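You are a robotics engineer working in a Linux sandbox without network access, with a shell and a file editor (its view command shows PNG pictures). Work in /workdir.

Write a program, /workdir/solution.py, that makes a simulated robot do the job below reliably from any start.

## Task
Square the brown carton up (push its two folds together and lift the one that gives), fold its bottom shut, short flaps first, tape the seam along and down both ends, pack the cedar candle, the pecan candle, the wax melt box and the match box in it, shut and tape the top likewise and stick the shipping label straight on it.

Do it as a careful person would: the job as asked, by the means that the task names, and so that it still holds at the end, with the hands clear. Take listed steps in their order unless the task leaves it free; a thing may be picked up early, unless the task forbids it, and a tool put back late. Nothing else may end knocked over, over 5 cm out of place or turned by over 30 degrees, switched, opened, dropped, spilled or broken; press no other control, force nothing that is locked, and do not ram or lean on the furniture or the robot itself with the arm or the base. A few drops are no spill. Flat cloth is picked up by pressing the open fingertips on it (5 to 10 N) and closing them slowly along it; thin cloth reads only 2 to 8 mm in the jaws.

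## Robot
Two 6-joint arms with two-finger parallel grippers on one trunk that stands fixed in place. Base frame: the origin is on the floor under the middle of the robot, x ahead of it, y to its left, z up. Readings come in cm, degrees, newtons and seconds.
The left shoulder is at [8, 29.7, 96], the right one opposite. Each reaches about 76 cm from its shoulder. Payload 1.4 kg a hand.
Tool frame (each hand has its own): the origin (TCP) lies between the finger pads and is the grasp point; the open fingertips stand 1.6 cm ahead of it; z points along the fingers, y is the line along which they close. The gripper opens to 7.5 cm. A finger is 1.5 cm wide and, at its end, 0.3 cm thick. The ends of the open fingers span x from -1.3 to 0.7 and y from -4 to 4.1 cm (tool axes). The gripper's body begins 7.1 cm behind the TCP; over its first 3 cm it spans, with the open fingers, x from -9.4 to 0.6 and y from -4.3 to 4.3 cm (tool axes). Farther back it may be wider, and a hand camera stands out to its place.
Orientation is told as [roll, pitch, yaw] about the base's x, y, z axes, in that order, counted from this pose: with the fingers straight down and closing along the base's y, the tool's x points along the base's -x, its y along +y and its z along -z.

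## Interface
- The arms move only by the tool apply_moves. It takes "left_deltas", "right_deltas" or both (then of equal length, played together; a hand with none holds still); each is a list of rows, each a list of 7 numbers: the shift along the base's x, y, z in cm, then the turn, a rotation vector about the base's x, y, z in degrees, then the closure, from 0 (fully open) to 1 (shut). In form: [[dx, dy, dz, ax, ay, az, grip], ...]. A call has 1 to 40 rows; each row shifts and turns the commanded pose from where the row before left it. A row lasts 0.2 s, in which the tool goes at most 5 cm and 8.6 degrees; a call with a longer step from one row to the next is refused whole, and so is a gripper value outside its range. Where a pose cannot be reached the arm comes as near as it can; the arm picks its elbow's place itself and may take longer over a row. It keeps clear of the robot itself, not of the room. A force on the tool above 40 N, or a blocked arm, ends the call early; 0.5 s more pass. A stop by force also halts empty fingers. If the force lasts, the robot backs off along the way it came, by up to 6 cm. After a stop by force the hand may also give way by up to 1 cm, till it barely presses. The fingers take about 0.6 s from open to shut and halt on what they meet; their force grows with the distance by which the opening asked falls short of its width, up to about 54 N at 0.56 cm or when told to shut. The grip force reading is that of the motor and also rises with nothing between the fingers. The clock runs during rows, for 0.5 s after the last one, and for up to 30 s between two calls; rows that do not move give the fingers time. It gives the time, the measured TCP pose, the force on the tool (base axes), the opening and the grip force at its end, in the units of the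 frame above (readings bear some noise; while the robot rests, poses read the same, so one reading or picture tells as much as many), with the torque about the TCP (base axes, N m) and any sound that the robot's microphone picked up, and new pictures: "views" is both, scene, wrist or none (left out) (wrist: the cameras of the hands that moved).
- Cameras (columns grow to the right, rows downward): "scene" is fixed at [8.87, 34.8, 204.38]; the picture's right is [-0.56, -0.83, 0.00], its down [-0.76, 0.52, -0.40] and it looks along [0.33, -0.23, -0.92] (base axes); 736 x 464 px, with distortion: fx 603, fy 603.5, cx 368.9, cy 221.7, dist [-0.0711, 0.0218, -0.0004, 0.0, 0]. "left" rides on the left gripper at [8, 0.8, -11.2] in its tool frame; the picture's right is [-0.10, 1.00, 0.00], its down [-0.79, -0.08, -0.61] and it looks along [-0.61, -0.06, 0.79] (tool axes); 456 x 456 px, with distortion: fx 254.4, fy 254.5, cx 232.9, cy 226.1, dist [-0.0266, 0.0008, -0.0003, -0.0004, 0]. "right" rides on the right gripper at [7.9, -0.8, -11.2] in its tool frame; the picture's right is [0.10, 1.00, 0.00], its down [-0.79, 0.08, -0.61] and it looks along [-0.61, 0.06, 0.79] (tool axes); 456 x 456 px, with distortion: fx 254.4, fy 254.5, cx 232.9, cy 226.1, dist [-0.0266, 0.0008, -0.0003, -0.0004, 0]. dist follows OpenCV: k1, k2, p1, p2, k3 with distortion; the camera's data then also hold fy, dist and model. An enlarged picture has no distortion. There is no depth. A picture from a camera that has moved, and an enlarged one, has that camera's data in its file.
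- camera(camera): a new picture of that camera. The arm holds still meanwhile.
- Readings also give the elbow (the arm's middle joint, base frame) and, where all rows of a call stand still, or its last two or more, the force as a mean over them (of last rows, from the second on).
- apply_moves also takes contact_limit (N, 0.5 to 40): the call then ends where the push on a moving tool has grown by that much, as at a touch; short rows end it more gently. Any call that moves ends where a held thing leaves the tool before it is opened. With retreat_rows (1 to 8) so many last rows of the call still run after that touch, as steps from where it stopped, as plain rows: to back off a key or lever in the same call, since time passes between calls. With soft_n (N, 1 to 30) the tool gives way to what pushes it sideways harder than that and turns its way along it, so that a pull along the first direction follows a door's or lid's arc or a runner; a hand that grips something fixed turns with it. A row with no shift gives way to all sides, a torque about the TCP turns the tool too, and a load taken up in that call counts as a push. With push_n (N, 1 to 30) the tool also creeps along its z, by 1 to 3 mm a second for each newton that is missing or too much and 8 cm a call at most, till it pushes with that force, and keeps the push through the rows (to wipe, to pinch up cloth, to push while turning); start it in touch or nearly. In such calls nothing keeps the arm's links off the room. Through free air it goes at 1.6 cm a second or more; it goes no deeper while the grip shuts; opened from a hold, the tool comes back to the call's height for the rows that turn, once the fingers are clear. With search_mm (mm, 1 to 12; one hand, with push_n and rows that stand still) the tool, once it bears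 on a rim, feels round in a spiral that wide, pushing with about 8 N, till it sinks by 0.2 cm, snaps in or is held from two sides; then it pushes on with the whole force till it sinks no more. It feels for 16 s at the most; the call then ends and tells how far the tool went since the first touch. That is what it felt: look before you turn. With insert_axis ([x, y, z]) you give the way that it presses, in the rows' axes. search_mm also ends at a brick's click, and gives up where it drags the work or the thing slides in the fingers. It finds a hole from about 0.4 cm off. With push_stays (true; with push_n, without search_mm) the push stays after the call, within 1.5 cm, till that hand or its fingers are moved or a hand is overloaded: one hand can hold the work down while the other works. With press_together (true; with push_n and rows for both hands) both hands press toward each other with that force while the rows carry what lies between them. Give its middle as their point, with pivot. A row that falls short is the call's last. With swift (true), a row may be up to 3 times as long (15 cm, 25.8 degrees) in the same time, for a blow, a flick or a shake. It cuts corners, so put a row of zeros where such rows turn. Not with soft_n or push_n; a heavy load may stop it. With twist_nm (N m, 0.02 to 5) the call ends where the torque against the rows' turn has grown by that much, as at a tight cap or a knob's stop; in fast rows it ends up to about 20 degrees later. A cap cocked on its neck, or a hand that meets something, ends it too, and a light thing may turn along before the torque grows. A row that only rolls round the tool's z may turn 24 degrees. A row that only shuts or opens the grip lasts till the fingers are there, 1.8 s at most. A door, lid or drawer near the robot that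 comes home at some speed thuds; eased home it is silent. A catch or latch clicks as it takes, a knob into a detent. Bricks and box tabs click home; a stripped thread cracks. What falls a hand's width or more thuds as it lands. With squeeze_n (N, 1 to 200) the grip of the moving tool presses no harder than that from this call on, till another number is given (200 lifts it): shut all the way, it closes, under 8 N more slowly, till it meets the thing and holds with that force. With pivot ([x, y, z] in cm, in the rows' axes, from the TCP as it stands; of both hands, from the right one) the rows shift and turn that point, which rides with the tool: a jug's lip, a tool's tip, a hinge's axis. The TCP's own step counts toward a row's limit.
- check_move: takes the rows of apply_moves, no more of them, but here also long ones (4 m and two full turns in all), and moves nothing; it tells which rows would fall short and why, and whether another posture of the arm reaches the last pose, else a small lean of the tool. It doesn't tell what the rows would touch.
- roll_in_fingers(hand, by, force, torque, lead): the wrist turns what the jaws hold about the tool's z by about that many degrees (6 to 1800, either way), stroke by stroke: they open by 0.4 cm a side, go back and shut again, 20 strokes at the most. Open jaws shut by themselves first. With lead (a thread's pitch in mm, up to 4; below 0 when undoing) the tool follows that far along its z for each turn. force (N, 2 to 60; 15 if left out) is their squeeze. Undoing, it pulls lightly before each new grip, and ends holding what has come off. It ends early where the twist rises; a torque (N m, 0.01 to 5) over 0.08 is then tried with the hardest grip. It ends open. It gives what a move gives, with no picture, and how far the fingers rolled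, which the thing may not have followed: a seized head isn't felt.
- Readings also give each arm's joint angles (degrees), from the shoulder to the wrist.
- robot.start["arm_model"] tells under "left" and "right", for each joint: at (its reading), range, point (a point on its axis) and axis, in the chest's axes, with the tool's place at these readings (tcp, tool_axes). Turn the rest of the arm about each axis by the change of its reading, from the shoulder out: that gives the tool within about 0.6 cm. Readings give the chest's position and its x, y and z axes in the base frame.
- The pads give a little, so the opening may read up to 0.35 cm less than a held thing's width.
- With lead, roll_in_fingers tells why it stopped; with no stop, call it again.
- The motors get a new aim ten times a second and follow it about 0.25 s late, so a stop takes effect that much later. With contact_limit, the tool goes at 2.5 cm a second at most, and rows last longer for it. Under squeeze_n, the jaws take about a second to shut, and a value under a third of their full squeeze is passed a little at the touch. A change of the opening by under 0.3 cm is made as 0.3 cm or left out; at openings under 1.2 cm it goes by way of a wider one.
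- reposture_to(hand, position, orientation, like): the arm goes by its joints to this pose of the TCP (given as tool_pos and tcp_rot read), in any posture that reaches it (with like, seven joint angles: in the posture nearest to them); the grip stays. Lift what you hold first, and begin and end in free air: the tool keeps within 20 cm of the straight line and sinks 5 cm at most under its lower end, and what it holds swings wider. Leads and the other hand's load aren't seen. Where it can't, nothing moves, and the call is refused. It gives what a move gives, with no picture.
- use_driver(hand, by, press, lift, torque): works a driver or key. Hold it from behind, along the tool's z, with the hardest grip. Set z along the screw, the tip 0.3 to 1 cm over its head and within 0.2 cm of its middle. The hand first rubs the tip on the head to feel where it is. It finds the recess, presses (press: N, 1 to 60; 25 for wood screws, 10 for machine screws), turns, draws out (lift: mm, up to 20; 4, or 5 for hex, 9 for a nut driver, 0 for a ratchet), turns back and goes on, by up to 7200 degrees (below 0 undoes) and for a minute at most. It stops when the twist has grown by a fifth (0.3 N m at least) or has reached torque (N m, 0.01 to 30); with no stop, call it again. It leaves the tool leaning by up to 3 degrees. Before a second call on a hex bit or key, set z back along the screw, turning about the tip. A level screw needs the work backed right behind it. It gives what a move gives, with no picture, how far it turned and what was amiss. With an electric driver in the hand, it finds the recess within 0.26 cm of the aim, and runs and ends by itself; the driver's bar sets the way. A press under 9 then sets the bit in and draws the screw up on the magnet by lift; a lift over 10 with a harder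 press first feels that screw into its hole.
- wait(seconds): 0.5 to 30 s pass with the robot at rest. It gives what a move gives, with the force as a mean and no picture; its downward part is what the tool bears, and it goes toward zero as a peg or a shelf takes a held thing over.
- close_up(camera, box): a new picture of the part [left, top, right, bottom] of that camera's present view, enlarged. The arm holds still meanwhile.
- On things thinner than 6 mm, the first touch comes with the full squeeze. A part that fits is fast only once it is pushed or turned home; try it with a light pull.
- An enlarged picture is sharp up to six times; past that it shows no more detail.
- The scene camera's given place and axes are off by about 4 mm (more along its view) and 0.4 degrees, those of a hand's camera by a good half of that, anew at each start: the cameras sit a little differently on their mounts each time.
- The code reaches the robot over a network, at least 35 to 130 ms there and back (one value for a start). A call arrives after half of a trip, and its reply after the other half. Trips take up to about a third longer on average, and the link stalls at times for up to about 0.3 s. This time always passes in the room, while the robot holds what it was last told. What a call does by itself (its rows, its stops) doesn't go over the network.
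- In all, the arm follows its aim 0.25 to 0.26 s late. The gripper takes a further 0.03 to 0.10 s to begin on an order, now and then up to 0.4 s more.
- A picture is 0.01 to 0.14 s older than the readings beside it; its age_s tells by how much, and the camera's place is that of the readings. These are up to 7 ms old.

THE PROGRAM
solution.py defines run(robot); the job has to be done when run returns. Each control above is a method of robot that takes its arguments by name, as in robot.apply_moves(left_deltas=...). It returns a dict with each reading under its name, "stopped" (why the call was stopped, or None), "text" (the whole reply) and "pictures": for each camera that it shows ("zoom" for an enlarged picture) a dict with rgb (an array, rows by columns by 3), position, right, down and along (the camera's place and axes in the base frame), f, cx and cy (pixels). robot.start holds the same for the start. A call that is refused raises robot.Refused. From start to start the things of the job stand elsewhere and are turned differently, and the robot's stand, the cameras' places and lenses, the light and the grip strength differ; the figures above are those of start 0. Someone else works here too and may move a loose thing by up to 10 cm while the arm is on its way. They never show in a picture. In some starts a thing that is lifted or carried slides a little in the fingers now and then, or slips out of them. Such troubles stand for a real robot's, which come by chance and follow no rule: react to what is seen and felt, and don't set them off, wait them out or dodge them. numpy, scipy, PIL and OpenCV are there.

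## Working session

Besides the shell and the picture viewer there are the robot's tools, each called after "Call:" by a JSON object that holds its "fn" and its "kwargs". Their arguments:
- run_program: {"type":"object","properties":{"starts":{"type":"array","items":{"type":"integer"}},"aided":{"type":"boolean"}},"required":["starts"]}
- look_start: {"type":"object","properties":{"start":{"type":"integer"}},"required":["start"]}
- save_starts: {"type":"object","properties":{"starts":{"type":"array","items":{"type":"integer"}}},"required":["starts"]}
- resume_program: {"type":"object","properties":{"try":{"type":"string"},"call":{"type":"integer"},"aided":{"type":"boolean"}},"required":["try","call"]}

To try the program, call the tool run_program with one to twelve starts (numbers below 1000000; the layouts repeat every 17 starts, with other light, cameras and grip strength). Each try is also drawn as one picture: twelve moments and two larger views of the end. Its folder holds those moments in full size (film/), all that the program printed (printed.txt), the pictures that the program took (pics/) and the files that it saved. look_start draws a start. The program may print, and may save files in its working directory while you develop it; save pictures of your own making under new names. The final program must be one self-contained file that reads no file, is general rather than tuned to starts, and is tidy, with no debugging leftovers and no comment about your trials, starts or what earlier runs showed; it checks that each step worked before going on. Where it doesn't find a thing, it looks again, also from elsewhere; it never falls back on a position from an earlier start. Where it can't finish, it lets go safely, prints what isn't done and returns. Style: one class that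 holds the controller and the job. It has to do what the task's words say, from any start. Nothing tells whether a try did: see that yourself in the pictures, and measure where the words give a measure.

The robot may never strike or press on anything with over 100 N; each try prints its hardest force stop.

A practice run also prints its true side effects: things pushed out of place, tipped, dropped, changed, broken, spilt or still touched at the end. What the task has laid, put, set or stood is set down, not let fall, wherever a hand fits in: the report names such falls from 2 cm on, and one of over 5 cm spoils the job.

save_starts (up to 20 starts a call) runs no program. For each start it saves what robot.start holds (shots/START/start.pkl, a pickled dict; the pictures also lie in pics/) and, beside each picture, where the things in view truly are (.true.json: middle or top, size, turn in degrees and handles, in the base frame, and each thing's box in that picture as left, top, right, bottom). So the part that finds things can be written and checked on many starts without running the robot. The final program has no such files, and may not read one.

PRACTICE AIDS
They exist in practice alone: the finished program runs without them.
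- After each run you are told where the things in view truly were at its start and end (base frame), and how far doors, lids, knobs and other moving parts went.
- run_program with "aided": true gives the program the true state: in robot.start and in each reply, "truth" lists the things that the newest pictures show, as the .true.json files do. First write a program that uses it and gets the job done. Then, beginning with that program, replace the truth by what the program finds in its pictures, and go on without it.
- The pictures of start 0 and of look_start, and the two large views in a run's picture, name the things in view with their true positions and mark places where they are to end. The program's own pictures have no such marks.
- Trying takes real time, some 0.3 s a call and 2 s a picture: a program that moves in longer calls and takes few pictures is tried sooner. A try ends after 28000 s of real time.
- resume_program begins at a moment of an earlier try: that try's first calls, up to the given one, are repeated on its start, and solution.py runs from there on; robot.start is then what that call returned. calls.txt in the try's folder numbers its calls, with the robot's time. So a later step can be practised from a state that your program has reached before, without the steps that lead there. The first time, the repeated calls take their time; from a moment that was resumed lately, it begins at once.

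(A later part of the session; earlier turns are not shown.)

```bash
cd /workdir && ls && ls src dev && wc -l src/* && cat src/p0_geom.py
```

```text
dev
pics
runs
shots
solution.py
src
start0
dev:
b.sh
board.png
core.py
dry.py
e1.py
e10.py
e11.py
e12.py
e2.py
e3.py
e4.py
e5.py
e6.py
e7.py
e8.py
e9.py
fik.py
gun.png
lib.py
m0.png
m12.png
m6.png
mont.py
o.png
o1.png
s2.py
srch.py
t.py
tools.py

src:
dev.py
p0_geom.py
p1_ctl.py
p3_open.py
  106 src/dev.py
  301 src/p0_geom.py
  123 src/p1_ctl.py
   74 src/p3_open.py
  604 total
"""Makes up a flat carton, packs it, tapes it and labels it with a two-armed robot.

Lengths are in cm, angles in degrees, forces in N. Poses are 4 x 4 matrices in the base frame.
"""
import itertools

import cv2
import numpy as np
from scipy.spatial.transform import Rotation

X, Y, Z = np.eye(3)
DOWN = np.diag([-1., 1., -1.])
SIDE = {'left': 1, 'right': -1}
OTHER = {'left': 'right', 'right': 'left'}
TABLE = 76.

# The arms. Joints: swing, shoulder, elbow, wrist pitch, wrist yaw, roll.
SHOULDER_OUT, UPPER_ARM, FOREARM, WRIST_LINK = 2., 26.4, 25.22, 7.4
WRIST = np.array([-4.4, 0, -16.63])
FINGERTIP = np.array([0, 0, 1.6])
JOINT_LOW = np.array([-140, -88, 3, -74.2, -88, -118])
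JOINT_HIGH = np.array([140, 118, 161.2, 101.8, 88, 118])
JOINT_STIFFNESS = np.array([80., 80, 80, 10, 10, 10])

# The carton. Its frame has x toward the left wall, y toward the back wall and z toward the top.
LENGTH, WIDTH, CARD, FLAP = 21., 14.5, .35, 7.3
LONG_HINGE, SHORT_HINGE = 5.1, 4.7
REACH = LONG_HINGE + FLAP
OPENING_SLIDE, HOOK_LEAN = 8., 15.


def vec(*values):
    return np.array(values, float)


def unit(v):
    return v / np.linalg.norm(v, axis=-1, keepdims=True)


def sin(degrees):
    return np.sin(np.radians(degrees))


def cos(degrees):
    return np.cos(np.radians(degrees))


def heading(v):
    return np.degrees(np.arctan2(v[1], v[0]))


def wrap(degrees, period=360):
    return (degrees + period / 2) % period - period / 2


def rot(axis, degrees):
    return Rotation.from_rotvec(unit(np.asarray(axis, float)) * degrees, degrees=True).as_matrix()


def rotvec(R):
    return Rotation.from_matrix(R).as_rotvec(degrees=True)


def axes(z, x):
    """The rotation whose z is the given one and whose x is as near to the given one as can be."""
    z = unit(np.asarray(z, float))
    x = unit(x - z * np.dot(x, z))
    return np.column_stack([x, np.cross(z, x), z])


def pose(position=(0, 0, 0), R=np.eye(3)):
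    M = np.eye(4)
    M[:3, :3], M[:3, 3] = R, position
    return M


def tip_pose(point, R, aside=0.):
    """The tool pose that has the end of the fingers, or a place so far aside of it along y, at this point."""
    return pose(point - R @ (FINGERTIP + aside * Y), R)


def leaning(yaw=0., outward=0., leftward=0.):
    """The tool's axes with the fingers swung from straight down, all then turned by the yaw."""
    return rot(Z, yaw) @ rot(X, leftward) @ rot(Y, -outward) @ DOWN


def apply(M, points):
    return np.asarray(points, float) @ M[:3, :3].T + M[:3, 3]


def inverse(M):
    return np.linalg.inv(M)


def shifted(M, step):
    return pose(step) @ M


def backed(M, distance):
    return M @ pose((0, 0, -distance))


def turned(M, point, axis, degrees):
    R = rot(axis, degrees)
    return pose(point - R @ point, R) @ M


def blend(A, B, s):
    turn = Rotation.from_rotvec(s * rotvec(B[:3, :3] @ A[:3, :3].T), degrees=True).as_matrix()
    return pose(A[:3, 3] + s * (B[:3, 3] - A[:3, 3]), turn @ A[:3, :3])


def steps_between(A, B, step, turn):
    far = max(np.linalg.norm(B[:3, 3] - A[:3, 3]) / step, np.linalg.norm(rotvec(B[:3, :3] @ A[:3, :3].T)) / turn)
    return max(1, int(np.ceil(far - 1e-6)))


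def densified(poses, step=3., turn=10.):
    out = [poses[0]]
    for A, B in zip(poses, poses[1:]):
        n = steps_between(A, B, step, turn)
        out += [blend(A, B, k / n) for k in range(1, n + 1)]
    return np.array(out)


def in_step(paths, step, turn):
    """Cuts the hands' paths into equally many short steps, so that they reach their waypoints together."""
    rows = {hand: [path[0]] for hand, path in paths.items()}
    for i in range(max(map(len, paths.values())) - 1):
        legs = {hand: (path[min(i, len(path) - 1)], path[min(i + 1, len(path) - 1)]) for hand, path in paths.items()}
        n = max(steps_between(A, B, step, turn) for A, B in legs.values())
        for hand, (A, B) in legs.items():
            rows[hand] += [blend(A, B, k / n) for k in range(1, n + 1)]
    return rows


def arm_base(hand):
    return vec(6, 30 * SIDE[hand], 96)


def solve_joints(hand, M):
    """The joint angles for tool poses, and how far inside their limits they are (below 0: out of reach)."""
    R = M[..., :3, :3]
    wrist = M[..., :3, 3] + R @ WRIST - arm_base(hand)
    swing = np.arctan2(wrist[..., 1], wrist[..., 0])
    out = np.stack([np.cos(swing), np.sin(swing), 0 * swing], -1)
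    z = R[..., 2]
    pitch = np.arctan2((z * out).sum(-1), -z[..., 2])
    r = (wrist * out).sum(-1) - SHOULDER_OUT - WRIST_LINK * np.sin(pitch)
    up = wrist[..., 2] + WRIST_LINK * np.cos(pitch)
    span = np.hypot(r, up)
    elbow = np.arccos(np.clip((span ** 2 - UPPER_ARM ** 2 - FOREARM ** 2) / (2 * UPPER_ARM * FOREARM), -1, 1))
    shoulder = np.arctan2(r, up) - np.arctan2(FOREARM * np.sin(elbow), UPPER_ARM + FOREARM * np.cos(elbow))
    k = out * np.cos(pitch)[..., None] + Z * np.sin(pitch)[..., None]
    yaw = np.arcsin(np.clip((z * np.cross(Z, out)).sum(-1), -1, 1))
    roll = np.arctan2((R[..., 1] * k).sum(-1), -(R[..., 0] * k).sum(-1))
    q = wrap(np.degrees(np.stack([swing, shoulder, elbow, np.pi - pitch - shoulder - elbow, yaw, roll], -1)))
    margin = np.minimum(q - JOINT_LOW, JOINT_HIGH - q).min(-1)
    return q, np.minimum(margin, 15 * (UPPER_ARM + FOREARM - 0.5 - span))


def arm_frames(hand, q):
    """The tool poses for joint angles, with a point on each joint's axis and that axis."""
    swing, shoulder, elbow, bend, yaw, roll = np.radians(np.moveaxis(q, -1, 0))[..., None]
    out = X * np.cos(swing) + Y * np.sin(swing)
    side = np.cross(Z, out)
    link = lambda a: out * np.sin(a) + Z * np.cos(a)
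    total = shoulder + elbow + bend
    p0 = arm_base(hand) + 0 * out
    p1 = p0 + SHOULDER_OUT * out
    p2 = p1 + UPPER_ARM * link(shoulder)
    p3 = p2 + FOREARM * link(shoulder + elbow)
    p4 = p3 + WRIST_LINK * link(total)
    k = link(total - np.pi / 2)
    z = link(total) * np.cos(yaw) + side * np.sin(yaw)
    x = -k * np.cos(roll) - np.cross(z, k) * np.sin(roll)
    M = np.zeros(q.shape[:-1] + (4, 4))
    M[..., :3, :3] = np.stack([x, np.cross(z, x), z], -1)
    M[..., :3, 3] = p4 - M[..., :3, :3] @ WRIST
    M[..., 3, 3] = 1
    return M, np.stack([p0, p1, p2, p3, p4, p4], -2), np.stack([Z + 0 * z, side, side, side, k, z], -2)


def loaded(hand, M, force, point=None):
    """The command that leaves the soft arm at M while the tool exerts this force at the point."""
    q = solve_joints(hand, M)[0]
    _, points, joint_axes = arm_frames(hand, q)
    point = apply(M, FINGERTIP) if point is None else point
    torque = np.cross(joint_axes, point - points) @ force / 100
    return arm_frames(hand, np.clip(q + np.degrees(torque / JOINT_STIFFNESS), JOINT_LOW + 1, JOINT_HIGH - 1))[0]


def hand_balls(hand, gap):
    """Balls (x, y, z, radius in the tool frame) that cover the fingers, the gripper's body and its camera."""
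    balls = []
    for z, out, radius, xs in ((1.35, .15, .25, (-.35, .35)), (0, .3, .35, (.25, -.6, -1.3)),
                               (-2, .55, .6, (0, -1.5, -3)), (-4.3, 1.1, 1, (-.4, -2.5, -4.5)),
                               (-5.8, 1.9, 1, (-.4, -3, -6, -8.5))):
        balls += [(x, s * (gap / 2 + out), z, radius) for s in (-1, 1) for x in xs]
    balls += [(x, y, -7.5, 1.3) for x in (-.6, -4.4, -8.2) for y in (-3.1, 0, 3.1)]
    balls += [(-8.3, 0, -9.5, 1.5), (-4.4, 0, -10.5, 3), (-4.4, 0, -13.5, 3.1), (-4.4, 0, -16.6, 3.3)]
    balls += [(x, SIDE[hand] * .5, -11.5, .7) for x in (1, 2.5, 4, 5.5)] + [(8.7, SIDE[hand] * .8, -11.8, 1.8)]
    return np.array(balls)


def arm_balls(hand, q, tool_balls):
    """Balls in the base frame that cover the arm, after those that ride on its tool."""
    M, points, joint_axes = arm_frames(hand, q)
    shoulder, elbow, pitch, wrist = np.moveaxis(points[..., 1:5, :], -2, 0)
    k, along = joint_axes[..., 4, :], unit(pitch - elbow)
    knee = elbow + 5.8 * np.cross(along, joint_axes[..., 2, :]) + 1.4 * along
    links = [(wrist + 5.3 * k, 3.7), ((wrist + 4 * k + pitch) / 2, 3.7), (pitch, 4.4), (elbow, 5), (knee, 4.6)]
    links += [(knee + (pitch - knee) * t, 3.9) for t in (.2, .4, .6, .8)]
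    links += [(elbow + (shoulder - elbow) * t, 3.9) for t in (.2, .4)]
    riding = np.einsum('...ij,kj->...ki', M[..., :3, :3], tool_balls[:, :3]) + M[..., None, :3, 3]
    centres = np.concatenate([riding, np.stack([p for p, _ in links], -2)], -2)
    radii = np.r_[tool_balls[:, 3], [r for _, r in links]]
    return np.concatenate([centres, np.broadcast_to(radii[:, None], centres.shape[:-1] + (1,))], -1)


def box_gap(balls, box):
    """The least distance from the balls to a box given as (pose of its middle, half sizes)."""
    M, half = box
    d = np.abs((balls[..., :3] - M[:3, 3]) @ M[:3, :3]) - half
    return (np.linalg.norm(np.maximum(d, 0), axis=-1) + np.minimum(d.max(-1), 0) - balls[..., 3]).min(-1)


def ball_gap(balls, others):
    d = np.linalg.norm(balls[..., :, None, :3] - others[..., None, :, :3], axis=-1)
    return (d - balls[..., :, None, 3] - others[..., None, :, 3]).min((-1, -2))


def box_corners(M, half):
    return apply(M, np.array(list(itertools.product((-1, 1), repeat=3))) * half)


def wall_frames(angle=90.):
    """For each wall: the pose of its inner face's middle in the carton's frame (y inward), and its width."""
    slant = WIDTH / 2 * vec(-cos(angle), sin(angle), 0)
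    return {'front': (pose(-slant), LENGTH), 'back': (pose(slant, rot(Z, 180)), LENGTH),
            'left': (pose(LENGTH / 2 * X, rot(Z, 180 - angle)), WIDTH),
            'right': (pose(-LENGTH / 2 * X, rot(Z, -angle)), WIDTH)}


def flap_frame(wall, end, fold=0., angle=90.):
    """A flap's pose at the middle of its hinge: x along it, y toward its inner side, z out to its edge."""
    frame, width = wall_frames(angle)[wall]
    hinge = LONG_HINGE if width == LENGTH else SHORT_HINGE
    return frame @ pose((0, -CARD / 2, end * hinge), np.diag([end, 1., end]) @ rot(X, -fold))


def carton_plates(K, folds=None, angle=90.):
    """The walls and flaps as boxes. Folds holds the flaps' angles by (wall, end); end is 1 on top, -1 below."""
    plates = {}
    for wall, (frame, width) in wall_frames(angle).items():
        plates['carton ' + wall] = (K @ frame @ pose((0, -CARD / 2, 0)), vec(width / 2, CARD / 2, LONG_HINGE))
        for end in (1, -1):
            flap = flap_frame(wall, end, (folds or {}).get((wall, end), 0.), angle) @ pose((0, 0, FLAP / 2))
            plates[f'carton {wall} {end}'] = (K @ flap, vec(width / 2 - .1, CARD / 2, FLAP / 2))
    return plates


def plate_corners(plates):
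    return np.concatenate([box_corners(*plate) for plate in plates.values()])


def carry_path(start, end, corners, lift=1., count=12):
    """Carton poses from start to end with its lowest corner just clear of the table."""
    path = []
    for s in np.linspace(0, 1, count):
        K = blend(start, end, s)
        path.append(shifted(K, (TABLE + lift * min(1, 6 * s, 6 - 6 * s) - apply(K, corners)[:, 2].min()) * Z))


def project(picture, points):
    """The pixels at which a picture shows these points."""
    d = np.asarray(points, float) - picture['position']
    depth = np.maximum(d @ picture['along'], 1e-3)
    x, y = d @ picture['right'] / depth, d @ picture['down'] / depth
    if picture.get('dist') is not None:
        k1, k2, p1, p2, k3 = picture['dist']
        r = np.minimum(x * x + y * y, 2.5)
        g = 1 + r * (k1 + r * (k2 + r * k3))
        x, y = x * g + 2 * p1 * x * y + p2 * (r + 2 * x * x), y * g + p1 * (r + 2 * y * y) + 2 * p2 * x * y
    return np.stack([picture['f'] * x + picture['cx'], picture.get('fy', picture['f']) * y + picture['cy']], -1)


def rays(picture, pixels):
    pixels = np.asarray(pixels, float)
    K = np.array([[picture['f'], 0, picture['cx']], [0, picture.get('fy', picture['f']), picture['cy']], [0, 0, 1]])
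    dist = None if picture.get('dist') is None else np.array(picture['dist'], float)
    n = cv2.undistortPoints(pixels.reshape(-1, 1, 2), K, dist).reshape(pixels.shape)
    return n[..., :1] * np.array(picture['right']) + n[..., 1:] * np.array(picture['down']) + picture['along']


def on_plane(picture, pixels, height):
    d = rays(picture, pixels)
    return picture['position'] + d * ((height - picture['position'][2]) / d[..., 2:])
```

```bash
cd /workdir && cat src/p1_ctl.py src/p3_open.py
```

```text
class Packer:
    """The controller of the two arms, and the job."""

    def __init__(self, robot):
        self.robot = robot
        self.reply = robot.start
        self.aim = {hand: self.measured(hand) for hand in SIDE}
        self.sent = dict(self.aim)
        self.weight = {hand: (0., np.zeros(3)) for hand in SIDE}
        self.closure = {hand: 1. if self.reply[hand + '_finger_force'] > 3 else 1 - self.gap(hand) / 7.5
                        for hand in SIDE}
        self.load = {hand: np.zeros((0, 4)) for hand in SIDE}
        self.world = {'robot': (pose((4.5, 0, 87.8)), vec(12.5, 42.5, 2.5)),
                      'mast': (pose((-4, 0, 150)), vec(7, 7, 62)),
                      'table': (pose((70, 0, TABLE - 20)), vec(50, 120, 20))}
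        self.random = np.random.default_rng(0)

    # ---- readings

    def call(self, name, **arguments):
        reply = getattr(self.robot, name)(**arguments)
        if 'left_tool_pos' in reply:
            self.reply = reply
        return reply

    def measured(self, hand):
        turn = Rotation.from_euler('xyz', self.reply[hand + '_tcp_rot'], degrees=True).as_matrix()
        return pose(self.reply[hand + '_tool_pos'], turn @ DOWN)

    def tip(self, hand):
        return apply(self.measured(hand), FINGERTIP)

    def gap(self, hand):
        return self.reply[hand + '_finger_gap']

    def force(self, hand):
        return np.array(self.reply[hand + '_wrist_force'], float)

    # ---- moving

    def bearing(self, hand, M):
        """The command that keeps the hand at M under the weight of what it holds."""
        weight, centre = self.weight[hand]
        return loaded(hand, M, weight * Z, apply(M, centre)) if weight else M

    def follow(self, paths, gaps=None, step=2.5, turn=6., hold=1, **options):
        """Takes the hands through their waypoints in step with each other. False if the robot stopped short."""
        for hand, gap in (gaps or {}).items():
            self.closure[hand] = float(np.clip(1 - gap / 7.5, 0, 1))
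        paths = {hand: [self.aim[hand], *paths.get(hand, [self.aim[hand]])] for hand in {**paths, **(gaps or {})}}
        rows = in_step(paths, step, turn)
        self.aim.update({hand: poses[-1] for hand, poses in rows.items()})
        rows = {hand: [self.sent[hand]] + [self.bearing(hand, M) for M in poses[1:]] for hand, poses in rows.items()}
        rows = in_step(rows, min(1.5 * step, 4.9), min(1.5 * turn, 8.5))
        rows = {hand: poses + poses[-1:] * hold for hand, poses in rows.items()}
        for first in range(0, max(map(len, rows.values())) - 1, 40):
            part = {hand: poses[first:first + 41] for hand, poses in rows.items()}
            deltas = {hand + '_deltas': [np.r_[B[:3, 3] - A[:3, 3], rotvec(B[:3, :3] @ A[:3, :3].T),
                                               self.closure[hand]].tolist() for A, B in zip(poses, poses[1:])]
                      for hand, poses in part.items()}
            reply = self.call('apply_moves', **deltas, **options)
            if reply['stopped'] or any('out of reach' in key for key in reply):
                for hand in part:
                    self.aim[hand] = self.sent[hand] = self.measured(hand)
                return False
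            self.sent.update({hand: poses[-1] for hand, poses in part.items()})
        return True

    def move(self, hand, *poses, gap=None, **options):
        return self.follow({hand: poses or [self.aim[hand]]}, None if gap is None else {hand: gap}, **options)

    def balls(self, hand, q, gap=None):
        gap = self.gap(hand) if gap is None else gap
        return arm_balls(hand, q, np.vstack([hand_balls(hand, gap), self.load[hand]]))

    def clearances(self, hand, q, gap=None, skip=()):
        """How near the arm comes to each known thing, and to the other arm, over these joint angles."""
        balls = self.balls(hand, q, gap)
        near = {name: box_gap(balls, box).min() for name, box in self.world.items() if not name.startswith(tuple(skip))}
        if 'arm' not in skip:
            other = OTHER[hand]
            near['arm'] = ball_gap(balls, self.balls(other, solve_joints(other, self.aim[other])[0])).min()
        return near

    def room(self, hand, poses, gap=None, skip=('arm',)):
        """The least room along a path in cm, where four degrees from a joint's limit count as one."""
        q, margin = solve_joints(hand, densified(poses))
        leap = np.abs(np.diff(q, axis=0)).max(initial=0)
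        return min(margin.min() / 4, (60 - leap) / 4, *self.clearances(hand, q, gap, skip).values())

    def plan(self, hand, goal, gap=None, skip=()):
        """Tool poses that lead to the goal clear of everything, by way of random waypoints if need be."""
        start, _ = solve_joints(hand, self.aim[hand])
        end, margin = solve_joints(hand, goal)
        if margin < 0:
            raise RuntimeError(f'the {hand} hand cannot reach its next place')
        gap = max(self.gap(hand), gap or 0)
        ends = self.clearances(hand, np.array([start, end]), gap, skip)
        weight = vec(3, 3, 2, 1.3, 1.3, .8)
        for wanted, spread, count in ((3, 0, 0), (3, 15, 1), (3, 30, 1), (2.5, 25, 2), (1.5, 35, 2), (1, 40, 3)):
            middles = np.linspace(start, end, count + 2)[1:-1]
            vias = middles + self.random.normal(size=(150 if count else 1, count, 6)) * spread * 1.5 / weight
            routes = [np.vstack([start, np.clip(via, JOINT_LOW + 6, JOINT_HIGH - 6), end]) for via in vias]
            for route in sorted(routes, key=lambda r: np.linalg.norm(np.diff(r, axis=0) * weight, axis=1).sum()):
                q = np.vstack([np.linspace(a, b, 2 + int(np.linalg.norm((b - a) * weight) / 6))[1:]
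                               for a, b in zip(route, route[1:])])
                near = self.clearances(hand, q, gap, skip)
                if all(near[name] >= min(wanted, ends[name] - .3) for name in near):
                    return arm_frames(hand, q)[0]
        raise RuntimeError(f'no free way for the {hand} hand')

    def travel(self, hand, goal, gap=None, skip=(), step=4.5):
        """Takes the hand through free air to the goal."""
        for _ in range(3):
            way = list(self.plan(hand, goal, gap, skip))
            kept = [self.aim[hand]]
            for here, after in zip(way, way[1:]):
                if steps_between(kept[-1], after, step, 8.4) > 1:
                    kept.append(here)
            if self.move(hand, *kept[1:], goal, gap=gap, step=step, turn=8.4):
                return
        raise RuntimeError(f'the {hand} hand is held up on its way')

    # ---- squaring the carton up

    def opening_poses(self, flat, angle, floor=(0., 0.)):
        """Both hands' poses and fingertip places with the short walls raised to this angle.

        The shut left fingers stand at the fold that stays down. The open right fingers hook over the other one.
        """
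        yaw, slide = heading(flat[:, 0]), np.interp(angle, [45, 95], [0, OPENING_SLIDE])
        left = apply(flat, (0, LENGTH / 2 + .7 - slide, floor[0] + np.interp(angle, [45, 55], [0, .4])))
        lean = np.clip(angle - 68, 25, 42)
        drop = 7.5 * sin(HOOK_LEAN)
        along = -LENGTH / 2 - WIDTH * cos(angle) - slide - .3 + min(0, (drop - .3) / np.tan(np.radians(max(angle, 90))))
        right = apply(flat, (0, along, floor[1] + max(0, WIDTH * sin(angle) + .7 - drop)))
        return {'left': (tip_pose(left, leaning(yaw, 15, -lean)), left),
                'right': (tip_pose(right, leaning(yaw, 15, HOOK_LEAN), -3.75), right)}

    def flat_room(self, flat):
        """The room that the flat carton, and the hands that open it, have with it lying there."""
        outline = apply(flat, [(x, y, 1) for x in np.linspace(-REACH, REACH, 9) for y in (-25, LENGTH / 2)]
                        + [(x, y, 1) for x in (-REACH, REACH) for y in np.linspace(-25, LENGTH / 2, 12)])
        outline = np.c_[outline, np.zeros(len(outline))]
        room = [box_gap(outline, box) + .5 for name, box in self.world.items() if name not in ('table', 'carton')]
        steps = [self.opening_poses(flat, angle) for angle in (0, 45, 110)]
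        for hand, gap in (('left', 0), ('right', 7.5)):
            path = [step[hand][0] for step in steps]
            path.insert(0, shifted(path[0], flat[:3, 1] * SIDE[hand]))
            room.append(self.room(hand, path, gap, skip=('arm', 'table', 'carton')))
        return min(room)

    def slide_flat(self, flat, goal):
        """Presses the fingertips of both hands on the flat carton and slides it to the goal."""
        def pressing(frame, force, lift=0):
            places = {hand: apply(frame, (0, -7 + 10 * SIDE[hand], 1.1 + lift)) for hand in SIDE}
            R = leaning(heading(frame[:, 0]), 15)
            return {hand: [loaded(hand, tip_pose(place, R), -force * Z)] for hand, place in places.items()}
        for hand, (above,) in pressing(flat, 0, 6).items():
            self.travel(hand, above, gap=4)
        self.follow(pressing(flat, 7), step=1.5)
        self.follow(pressing(goal, 7), step=.8, turn=2, hold=2)
        self.follow(pressing(goal, 0, 6))

    def raise_walls(self, flat):
        across = flat[:3, 1]
        start = self.opening_poses(flat, 0)
        for hand, gap in (('left', 0), ('right', 7.5)):
            self.travel(hand, shifted(start[hand][0], SIDE[hand] * across + 6 * Z), gap=gap)
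        self.follow({hand: [shifted(start[hand][0], SIDE[hand] * across - 1.2 * Z)] for hand in SIDE}, step=1.5, hold=2)
        floor = self.tip('left')[2] - TABLE, apply(self.measured('right'), FINGERTIP - 3.75 * Y)[2] - TABLE
        self.note_('floor', floor)

        def pushing(angle, push, press, lift=0.):
            poses = self.opening_poses(flat, angle, floor)
            (left, left_tip), (right, right_tip) = poses['left'], poses['right']
            stay = np.interp(angle, [35, 50], [10, 0])
            return (loaded('left', left, -push * across - stay * Z, left_tip),
                    loaded('right', shifted(right, lift * Z), push * across - press * Z, right_tip + lift * Z))

        def run(*states, **options):
            self.follow(dict(zip(('left', 'right'), zip(*(pushing(*state) for state in states)))), **options)
            self.note_(states[-1])

        run((0, 3, 1), (0, 7, 0), (0, 7, 0, 1.5), step=.7, turn=2)
        run((0, 25, 0, 1.5), step=.7, turn=2)
        run((12, 22, 2), (20, 18, 3), step=.5, turn=2)
        run((30, 15, 4), (45, 12, 4), step=.7, turn=2)
        run((60, 9, 4), (75, 7, 4), step=1, turn=3)
        run((90, 5, 4), (100, 4, 5), (110, 3, 9), step=1, turn=3)
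        self.mark('w110')
        self.follow({'right': [pushing(110, 2, 14)[1]]})
        self.move('left', backed(self.aim['left'], 14)); self.note_('left off')
        for angle, press in ((125, 9), (140, 7), (150, 6), (130, 3), (110, 0), (95, 0)):
            self.move('right', pushing(angle, 0, press)[1], step=1); self.note_(angle)
        self.move('right', shifted(self.aim['right'], 6 * Z - 2 * across), step=1); self.note_('off')
```

```bash
cd /workdir && cat src/dev.py dev/b.sh dev/dry.py dev/lib.py dev/mont.py dev/e12.py
```

```text
# ================= development only =================
import pickle
np.set_printoptions(precision=2, suppress=True, linewidth=200)
KPTS={'brown carton':('centre',(0,-7.42,0)),'brown carton back wall':('centre',(0,7.42,0)),'brown carton left wall':('centre',(10.68,0,0)),'brown carton right wall':('centre',(-10.68,0,0))}
for _e,_s in (('top',1),('bottom',-1)):
    for _n,_p in (('front',(0,-7.42,5.1)),('back',(0,7.42,5.1)),('left',(10.68,0,4.7)),('right',(-10.68,0,4.7))): KPTS[f'brown carton {_n} {_e} flap']=('pivot',(_p[0],_p[1],_s*_p[2]))
OFF={0:(0,0),1:(-10,-5),2:(5,-5),3:(5,5),4:(0,5),5:(5,-5),6:(-5,0),7:(-5,0),8:(-10,-5),9:(-10,0),10:(0,-5),11:(-5,-5),12:(-5,5),13:(-5,5),14:(-10,-5),15:(0,-5),16:(0,10)}
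def rpy(r,p,y): return Rotation.from_euler('xyz',[r,p,y],degrees=True).as_matrix()@DOWN
def fm(v,n=1): return '['+' '.join(f'{x:.{n}f}'.replace('-0.0','0.0') if n else str(int(round(x))) for x in v)+']'
class Dev(Packer):
    def __init__(s,robot):
        s.T={}; s.now={}; s.n=0; s.scene=None; s.dry=type(robot).__name__=='Dry'; s.note(robot.start); s.log=[]; super().__init__(robot)
        s.marks={}
        if 'STATE' in globals():
            import base64,zlib; s.__dict__.update(pickle.loads(zlib.decompress(base64.b85decode(STATE))))
        if s.dry: robot.ctl=s
    def mark(s,name):
        st={k:v for k,v in s.__dict__.items() if k not in('robot','log','marks','dry','scene')}
        st['reply']={k:v for k,v in s.reply.items() if k not in('pictures','text')}
        s.marks[name]=pickle.dumps(st); print(f'@{name}={s.n}',end=' ')
    def note(s,r):
        if r.get('truth'): s.now={t['name']:t for t in r['truth']}; s.T.update(s.now)
    def call(s,name,**a):
        r=super().call(name,**a); s.n+=1; s.note(r); s.log.append({k:v for k,v in r.items() if k not in('pictures','text')})
        short=[(k[:5],r[k]) for k in r if 'out of reach' in k]
        if r.get('stopped') or short: print(f'  #{s.n} STOP',r.get('stopped'),short)
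        if 'sound' in ' '.join(r): print(f'  #{s.n} SOUND',[r[k] for k in r if 'sound' in k])
        return r
    def ang(s,n): return s.now.get('brown carton '+n,{}).get('now')
    def lw(s):
        return s.ang('left wall') or s.ang('right wall') or (180-s.ang('back wall') if s.ang('back wall') else 90)
    def K(s):
        th=s.lw(); a=[];b=[]
        for t in s.now.values():
            if t['name'] in KPTS: k,p=KPTS[t['name']]; a.append((p[0]-p[1]*cos(th),p[1]*sin(th),p[2])); b.append(t[k])
        a=np.array(a,float);b=np.array(b,float)
        R=Rotation.align_vectors(b-b.mean(0),a-a.mean(0))[0].as_matrix()
        return pose(b.mean(0)-R@a.mean(0),R)
    def state(s):
        o=sorted(''.join(w[0] for w in n.split()[2:4])+f"={t['now']:.0f}" for n,t in s.now.items() if 'flap' in n and abs(t['now'])>1.5)
        try: K=s.K(); o.append(f"w={s.lw():.0f} K{fm(K[:3,3])} x{heading(K[:3,0]):.0f}/{K[2,0]:.2f} z{fm(K[:3,2],2)}")
        except Exception: pass
        g=s.now.get('red tape gun')
        if g: o.append(f"gun{fm(g['centre'])}y{g['yaw']:.0f}t{g['tilt']:.0f}")
        return ' '.join(o)
    def say(s,tag,hs=tuple(SIDE),extra=''):
        o=f'#{s.n} {tag}'
        for h in hs: o+=f" |{h[0]} {fm(s.tip(h))} F{fm(s.force(h),0)}"+(f' g{s.gap(h):.1f}' if s.gap(h)>.05 else '')
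        print(o,extra)
    def snap(s,tag,p=(45,0,88),half=24,hs=tuple(SIDE)):
        if s.scene is None: s.scene=s.call('camera',camera='scene')['pictures']['scene']
        sc=s.scene; u=project(sc,p); k=half*sc['f']/np.linalg.norm(np.array(p)-sc['position'])
        pic=s.call('close_up',camera='scene',box=[int(v) for v in (max(0,u[0]-k*1.3),max(0,u[1]-k*.85),min(735,u[0]+k*1.3),min(463,u[1]+k*.85))])['pictures']['zoom']
        s.say(tag,hs,s.state()); return pic
    def note_(s,tag,*extra,p=None,half=24):
        if isinstance(tag,tuple): tag=fm(tag,0)
        if s.pics: s.snap(f'{tag}'+''.join(' '+fm(np.ravel(e)) for e in extra),s.focus if p is None else p,half)
    pics=True; focus=(45,-2,84)
    def truth_world(s,i):
        ox,oy=OFF[i%17]; T=s.T
        s.world['table']=(pose((80+ox,0,56)),vec(50,120,20))
        s.world['board']=(pose((66.6+ox+7.5,4+oy,88.5),rot(Y,31)),vec(.3,21,14.6))
        l=T['shipping label']; R=rot(Z,l['yaw']+90); s.world['feeder']=(pose(vec(*l['centre'][:2],79.75)+R@vec(1.4,0,0),R),vec(7.2,6,3.75))
        its=[T[n] for n in('cedar candle','pecan candle','wax melt box','match box')]
        for t in its: s.world['item '+t['name']]=(pose(t['centre'],rot(Z,t['yaw'])),vec(*t['size'])/2)
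        s.world['tray']=(pose((*np.mean([t['centre'] for t in its],0)[:2],76.6),rot(Z,its[0]['yaw'])),vec(9.5,8.5,.6))
        s.world['shirt']=(pose((45+ox,70+oy,80)),vec(9,10,5))
        s.world['gun']=(pose((50+ox,49+oy,78.9)),vec(16,7,2.9)); s.edge=30+ox
    def flat(s):
        t=s.now.get('brown carton left wall') or s.T['brown carton left wall']; a=vec(*t['axis']); a=a*np.sign(a[0])
        yaw=s.now['brown carton']['yaw']+90 if 'brown carton' in s.now else heading(a); R=rot(Z,yaw)
        return pose(vec(*t['centre'][:2],76)-3.3*R[:,1],R)
    def eye(s,h): return s.call('camera',camera=h)['pictures'][h]
    def world5(s,off=(5,-5),label=((49.3,-35.9),-28),tray=((57.9,25),-1)):
        s.world['table']=(pose((80+off[0],0,56)),vec(50,120,20))
        s.world['board']=(pose((66.6+off[0]+7.5,4+off[1],88.5),rot(Y,31)),vec(.3,21,14.6))
        R=rot(Z,label[1]); s.world['feeder']=(pose(vec(*label[0],79.75)+R@vec(1.4,0,0),R),vec(7.2,6,3.75))
        s.world['tray']=(pose((*tray[0],78.1),rot(Z,tray[1])),vec(8.5,9.5,2.1))
    def box(s,K,th=90,hz=12.4,name='carton'):
        s.world[name]=(K,vec(10.85+7.4*abs(cos(th)),7.6*sin(th),hz))
def upside(x,y,az,up=-1):
    return pose((x,y,88.4 if up<0 else 81.5),axes(up*Z,rot(Z,az)@X))
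def run(robot):
    c=Dev(robot)
    try: experiment(c)
    finally:
        if not c.dry: pickle.dump(c.log,open('replies.pkl','wb')); pickle.dump(c.marks,open('marks.pkl','wb'))
ROLLER=vec(16.55,-3.3,0)
def G1(phi=12,x=-3.5): return pose((x,0,0),axes(vec(sin(phi),0,-cos(phi)),-X))
def G2(phi=22,x=-1.5): return pose((x,0,0),axes(vec(sin(phi),0,-cos(phi)),X))
def gunH(c):
    g=c.T['red tape gun']; R=rot(Z,g['yaw']); return pose(vec(*g['centre'])+R@vec(-2.4,-1.7,0),R)
def gunat(C,s,h,g):
    R=np.column_stack([vec(sin(g),0,-cos(g)),vec(-cos(g),0,-sin(g)),vec(0,1,0)])
    return C@pose(vec(s,0,h)-R@ROLLER,R)
def view(hand,target,az,down,dist):
    d=vec(cos(az)*cos(down+13),sin(az)*cos(down+13),-sin(down+13)); R=axes(d,-Z+vec(-cos(az),-sin(az),0))
    return pose(vec(*target)-dist*(R@vec(-.22,0,.975))-R@vec(8,.8*SIDE[hand],-11.2),R)
def gunballs(G):
    pts=[(x,0,0,1.8) for x in (-12,-9,-6,-3)]+[(6.15,2.7,0,5.6),(2,0,0,3.5),(12,-1.5,0,3.3),(16,-3,1.6,1.6),(16,-3,-1.6,1.6)]
    return np.array([[*apply(inverse(G),p[:3]),p[3]] for p in pts])
def zoom(c,cam,p,half):
    pic=c.eye(cam)
    u=project(pic,p); k=half*pic['f']/np.linalg.norm(np.array(p)-pic['position']); h,w=pic['rgb'].shape[:2]
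    if not c.dry: return c.call('close_up',camera=cam,box=[int(v) for v in (max(0,u[0]-k),max(0,u[1]-k),min(w-1,u[0]+k),min(h-1,u[1]+k))])['pictures']['zoom']
#!/bin/bash
# b.sh experiment.py [RUN:mark]
cd /workdir; cat src/p[0-8]*.py src/dev.py "$1" > solution.py
if [ -n "$2" ]; then python3 - "$2" >> solution.py <<'PY'
import sys,glob,pickle,zlib,base64
r,m=sys.argv[1].split(':'); d=sorted(glob.glob('/workdir/runs/*'))[-1] if r=='L' else glob.glob(f'/workdir/runs/{r}*')[0]
b=pickle.load(open(d+'/marks.pkl','rb'))[m]; print('STATE=',base64.b85encode(zlib.compress(b)))
print('resume',d.split('/')[-1],pickle.loads(b)['n'],file=sys.stderr)
PY
fi
python3 -c "import ast;ast.parse(open('solution.py').read())"
#!/usr/bin/env python3
"""kinematic dry run of solution.py: dry.py START | dry.py RUN:CALL [-v]"""
import io,contextlib,os,sys
exec(open('/workdir/dev/lib.py').read())
class Dry:
    class Refused(Exception): pass
    def __init__(s,arg):
        i=int(arg)%17; s.start=pickle.load(open(f'/workdir/shots/{i}/start.pkl','rb')); s.start['truth']=list(truth_of(i).values())
        if 'STATE' in ns:
            import base64,zlib; st=pickle.loads(zlib.decompress(base64.b85decode(ns['STATE']))); s.start.update(st['reply']); s.start['truth']=list(st['now'].values())
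        s.n=0; s.msg=[]; s.ctl=None
        s.M={h:pose(s.start[h+'_tool_pos'],rpy(*s.start[h+'_tcp_rot'])) for h in SIDE}; s.g={h:s.start[h+'_finger_gap'] for h in SIDE}
        if 'STATE' in ns: s.M=dict(st['sent'])
    def sag(s,h):
        w,p=s.ctl.weight[h]; return loaded(h,s.M[h],-w*Z,apply(s.M[h],p)) if w else s.M[h]
    def reply(s):
        r=dict(s.start); r['stopped']=None; r['text']=''
        for k in [k for k in r if 'out of reach' in k]: del r[k]
        for h in SIDE:
            M=s.sag(h); r[h+'_tool_pos']=list(M[:3,3]); r[h+'_tcp_rot']=list(Rotation.from_matrix(M[:3,:3]@DOWN).as_euler('xyz',degrees=True)); r[h+'_finger_gap']=s.g[h]
        r['pictures']=dict(s.start['pictures'],zoom=s.start['pictures']['scene']); return r
    def apply_moves(s,left_deltas=None,right_deltas=None,**kw):
        s.n+=1; D={h:d for h,d in zip(SIDE,(left_deltas,right_deltas)) if d}; W={}; c=s.ctl
        def w(k,v,lim):
            if v<lim: W[k]=min(W.get(k,99),round(float(v),1))
        for i in range(len(next(iter(D.values())))):
            for h,d in D.items():
                r=d[i]; assert np.linalg.norm(r[:3])<=5 and np.linalg.norm(r[3:6])<=8.6
                s.M[h]=pose(s.M[h][:3,3]+r[:3],Rotation.from_rotvec(r[3:6],degrees=True).as_matrix()@s.M[h][:3,:3]); s.g[h]=7.5*(1-r[6])
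            Q={h:solve_joints(h,s.sag(h)) for h in SIDE}; B={h:c.balls(h,Q[h][0],s.g[h]) for h in SIDE}
            for h in D:
                q,m=Q[h]; w(f'{h[0]}:j{np.minimum(q-JOINT_LOW,JOINT_HIGH-q).argmin()}',m,4)
                for k,b in c.world.items(): w(f'{h[0]}:{k}',box_gap(B[h],b),1.5 if k in('robot','mast') else .5)
            w('arms',ball_gap(B['left'],B['right']),1.5)
        if W: s.msg.append(f'{c.n+1}:'+' '.join(f'{k}={v}' for k,v in W.items()))
        return s.reply()
    def camera(s,**k): s.n+=1; return s.reply()
    close_up=wait=camera
if __name__=='__main__':
    os.chdir('/tmp'); ns={}; exec(open('/workdir/solution.py').read(),ns)
    d=Dry(sys.argv[1])
    try:
        with contextlib.redirect_stdout(sys.stdout if '-v' in sys.argv else io.StringIO()): ns['run'](d)
    finally: print(' | '.join(d.msg) or 'clear', f'({d.n} calls)')
import sys,json,glob,pickle
from PIL import Image
for f in sorted(glob.glob('/workdir/src/p[0-8]*.py')): pass
exec(''.join(open(f).read() for f in sorted(glob.glob('/workdir/src/p[0-8]*.py')))+open('/workdir/src/dev.py').read())
def rundir(run): return sorted(glob.glob('/workdir/runs/*'))[-1] if run=='L' else (run if '/' in run else glob.glob(f'/workdir/runs/{run}*')[0])
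def load(run,name):
    d=rundir(run); f=sorted(glob.glob(f'{d}/pics/{name}*.png'))[0][:-4]
    p=json.load(open(f+'.json')); p={k:(np.array(v) if isinstance(v,list) else v) for k,v in p.items()}
    p['rgb']=np.array(Image.open(f+'.png').convert('RGB')); return p
def ortho(pic,x0,x1,y0,y1,z,k=40,grid=1,M=np.eye(4)):
    xs=x1-(np.arange(int((x1-x0)*k))+.5)/k; ys=y1-(np.arange(int((y1-y0)*k))+.5)/k
    P=apply(M,np.stack(np.broadcast_arrays(xs[:,None],ys[None,:],z),-1))
    uv=project(pic,P).astype(np.float32)
    im=cv2.remap(pic['rgb'],uv[...,0],uv[...,1],cv2.INTER_CUBIC)
    if grid:
        for x in range(int(np.ceil(x0)),int(x1)+1):
            if x%grid: continue
            cv2.putText(im,str(x),(0,int((x1-x)*k)+4),0,.35,(255,255,0))
            for y in range(int(np.ceil(y0)),int(y1)+1):
                if y%grid==0: cv2.circle(im,(int((y1-y)*k),int((x1-x)*k)),1,(0,255,255),-1)
        for y in range(int(np.ceil(y0)),int(y1)+1):
            if y%grid==0: cv2.putText(im,str(y),(int((y1-y)*k)-7,10),0,.35,(255,255,0))
    return im
def save(*ims,out='/workdir/dev/o.png',cols=None,s=1):
    if s!=1: ims=[cv2.resize(i,None,fx=s,fy=s,interpolation=cv2.INTER_AREA if s<1 else cv2.INTER_CUBIC) for i in ims]
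    cols=cols or len(ims); h=max(i.shape[0] for i in ims); w=max(i.shape[1] for i in ims)
    W=np.zeros((h*((len(ims)+cols-1)//cols),w*cols,3),np.uint8)
    for j,i in enumerate(ims):
        if i.ndim==2: i=np.dstack([i]*3)
        W[(j//cols)*h:(j//cols)*h+i.shape[0],(j%cols)*w:(j%cols)*w+i.shape[1]]=i
    Image.fromarray(W).save(out)
def truth_of(i):
    Tt={}
    for c in ['scene','left','right']:
        for t in json.load(open(f'/workdir/shots/{i}/pics/000_{c}.true.json'))['things']: Tt[t['name']]=t
    return Tt
OFF={0:(0,0),1:(-10,-5),2:(5,-5),3:(5,5),4:(0,5),5:(5,-5),6:(-5,0),7:(-5,0),8:(-10,-5),9:(-10,0),10:(0,-5),11:(-5,-5),12:(-5,5),13:(-5,5),14:(-10,-5),15:(0,-5),16:(0,10)}
#!/usr/bin/env python3
# mont.py run pattern... [-c cols] [-s scale] -> dev/o.png
import sys,glob
from PIL import Image,ImageDraw
a=sys.argv[1:]; cols=2; sc=1.0; out='/workdir/dev/o.png'
def opt(k,d,f):
    if k in a:
        i=a.index(k); v=f(a[i+1]); del a[i:i+2]; return v
    return d
cols=opt('-c',2,int); sc=opt('-s',1.0,float); out=opt('-o',out,str)
run=sorted(glob.glob('/workdir/runs/*'))[-1] if a[0]=='L' else glob.glob(f'/workdir/runs/{a[0]}*')[0]
fs=[]
for p in a[1:]: fs+=sorted(glob.glob(f'{run}/{p}.png' if '/' in p else f'{run}/pics/{p}.png'))
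ims=[Image.open(f).convert('RGB') for f in fs]
ims=[im.resize((int(im.width*sc),int(im.height*sc)),Image.LANCZOS) for im in ims]
w=max(i.width for i in ims); h=max(i.height for i in ims)
W=Image.new('RGB',(w*min(cols,len(ims)),h*((len(ims)+cols-1)//cols)))
for j,(im,f) in enumerate(zip(ims,fs)):
    d=ImageDraw.Draw(im); d.rectangle((0,0,70,12),fill=0); d.text((2,0),f.split('/')[-1][:-4],fill=(255,255,0))
    W.paste(im,((j%cols)*w,(j//cols)*h))
W.save(out); print(run,len(ims),W.size)
def experiment(c):
    c.truth_world(5); F=c.flat()
    c.world['carton']=(F@pose((0,-7.2,.6)),vec(12.4,17.8,.6))
    goal=pose((48,3,76),rot(Z,6)); print(c.flat_room(goal))
    c.slide_flat(F,goal); c.note_('slid')
    F=goal if c.dry else c.flat(); print(fm(F[:3,3]),heading(F[:,0]))
    c.world['carton']=(F@pose((0,-7.2,.6)),vec(12.4,17.8,.6)); c.mark('slid')
    c.raise_walls(F); c.mark('open')
```

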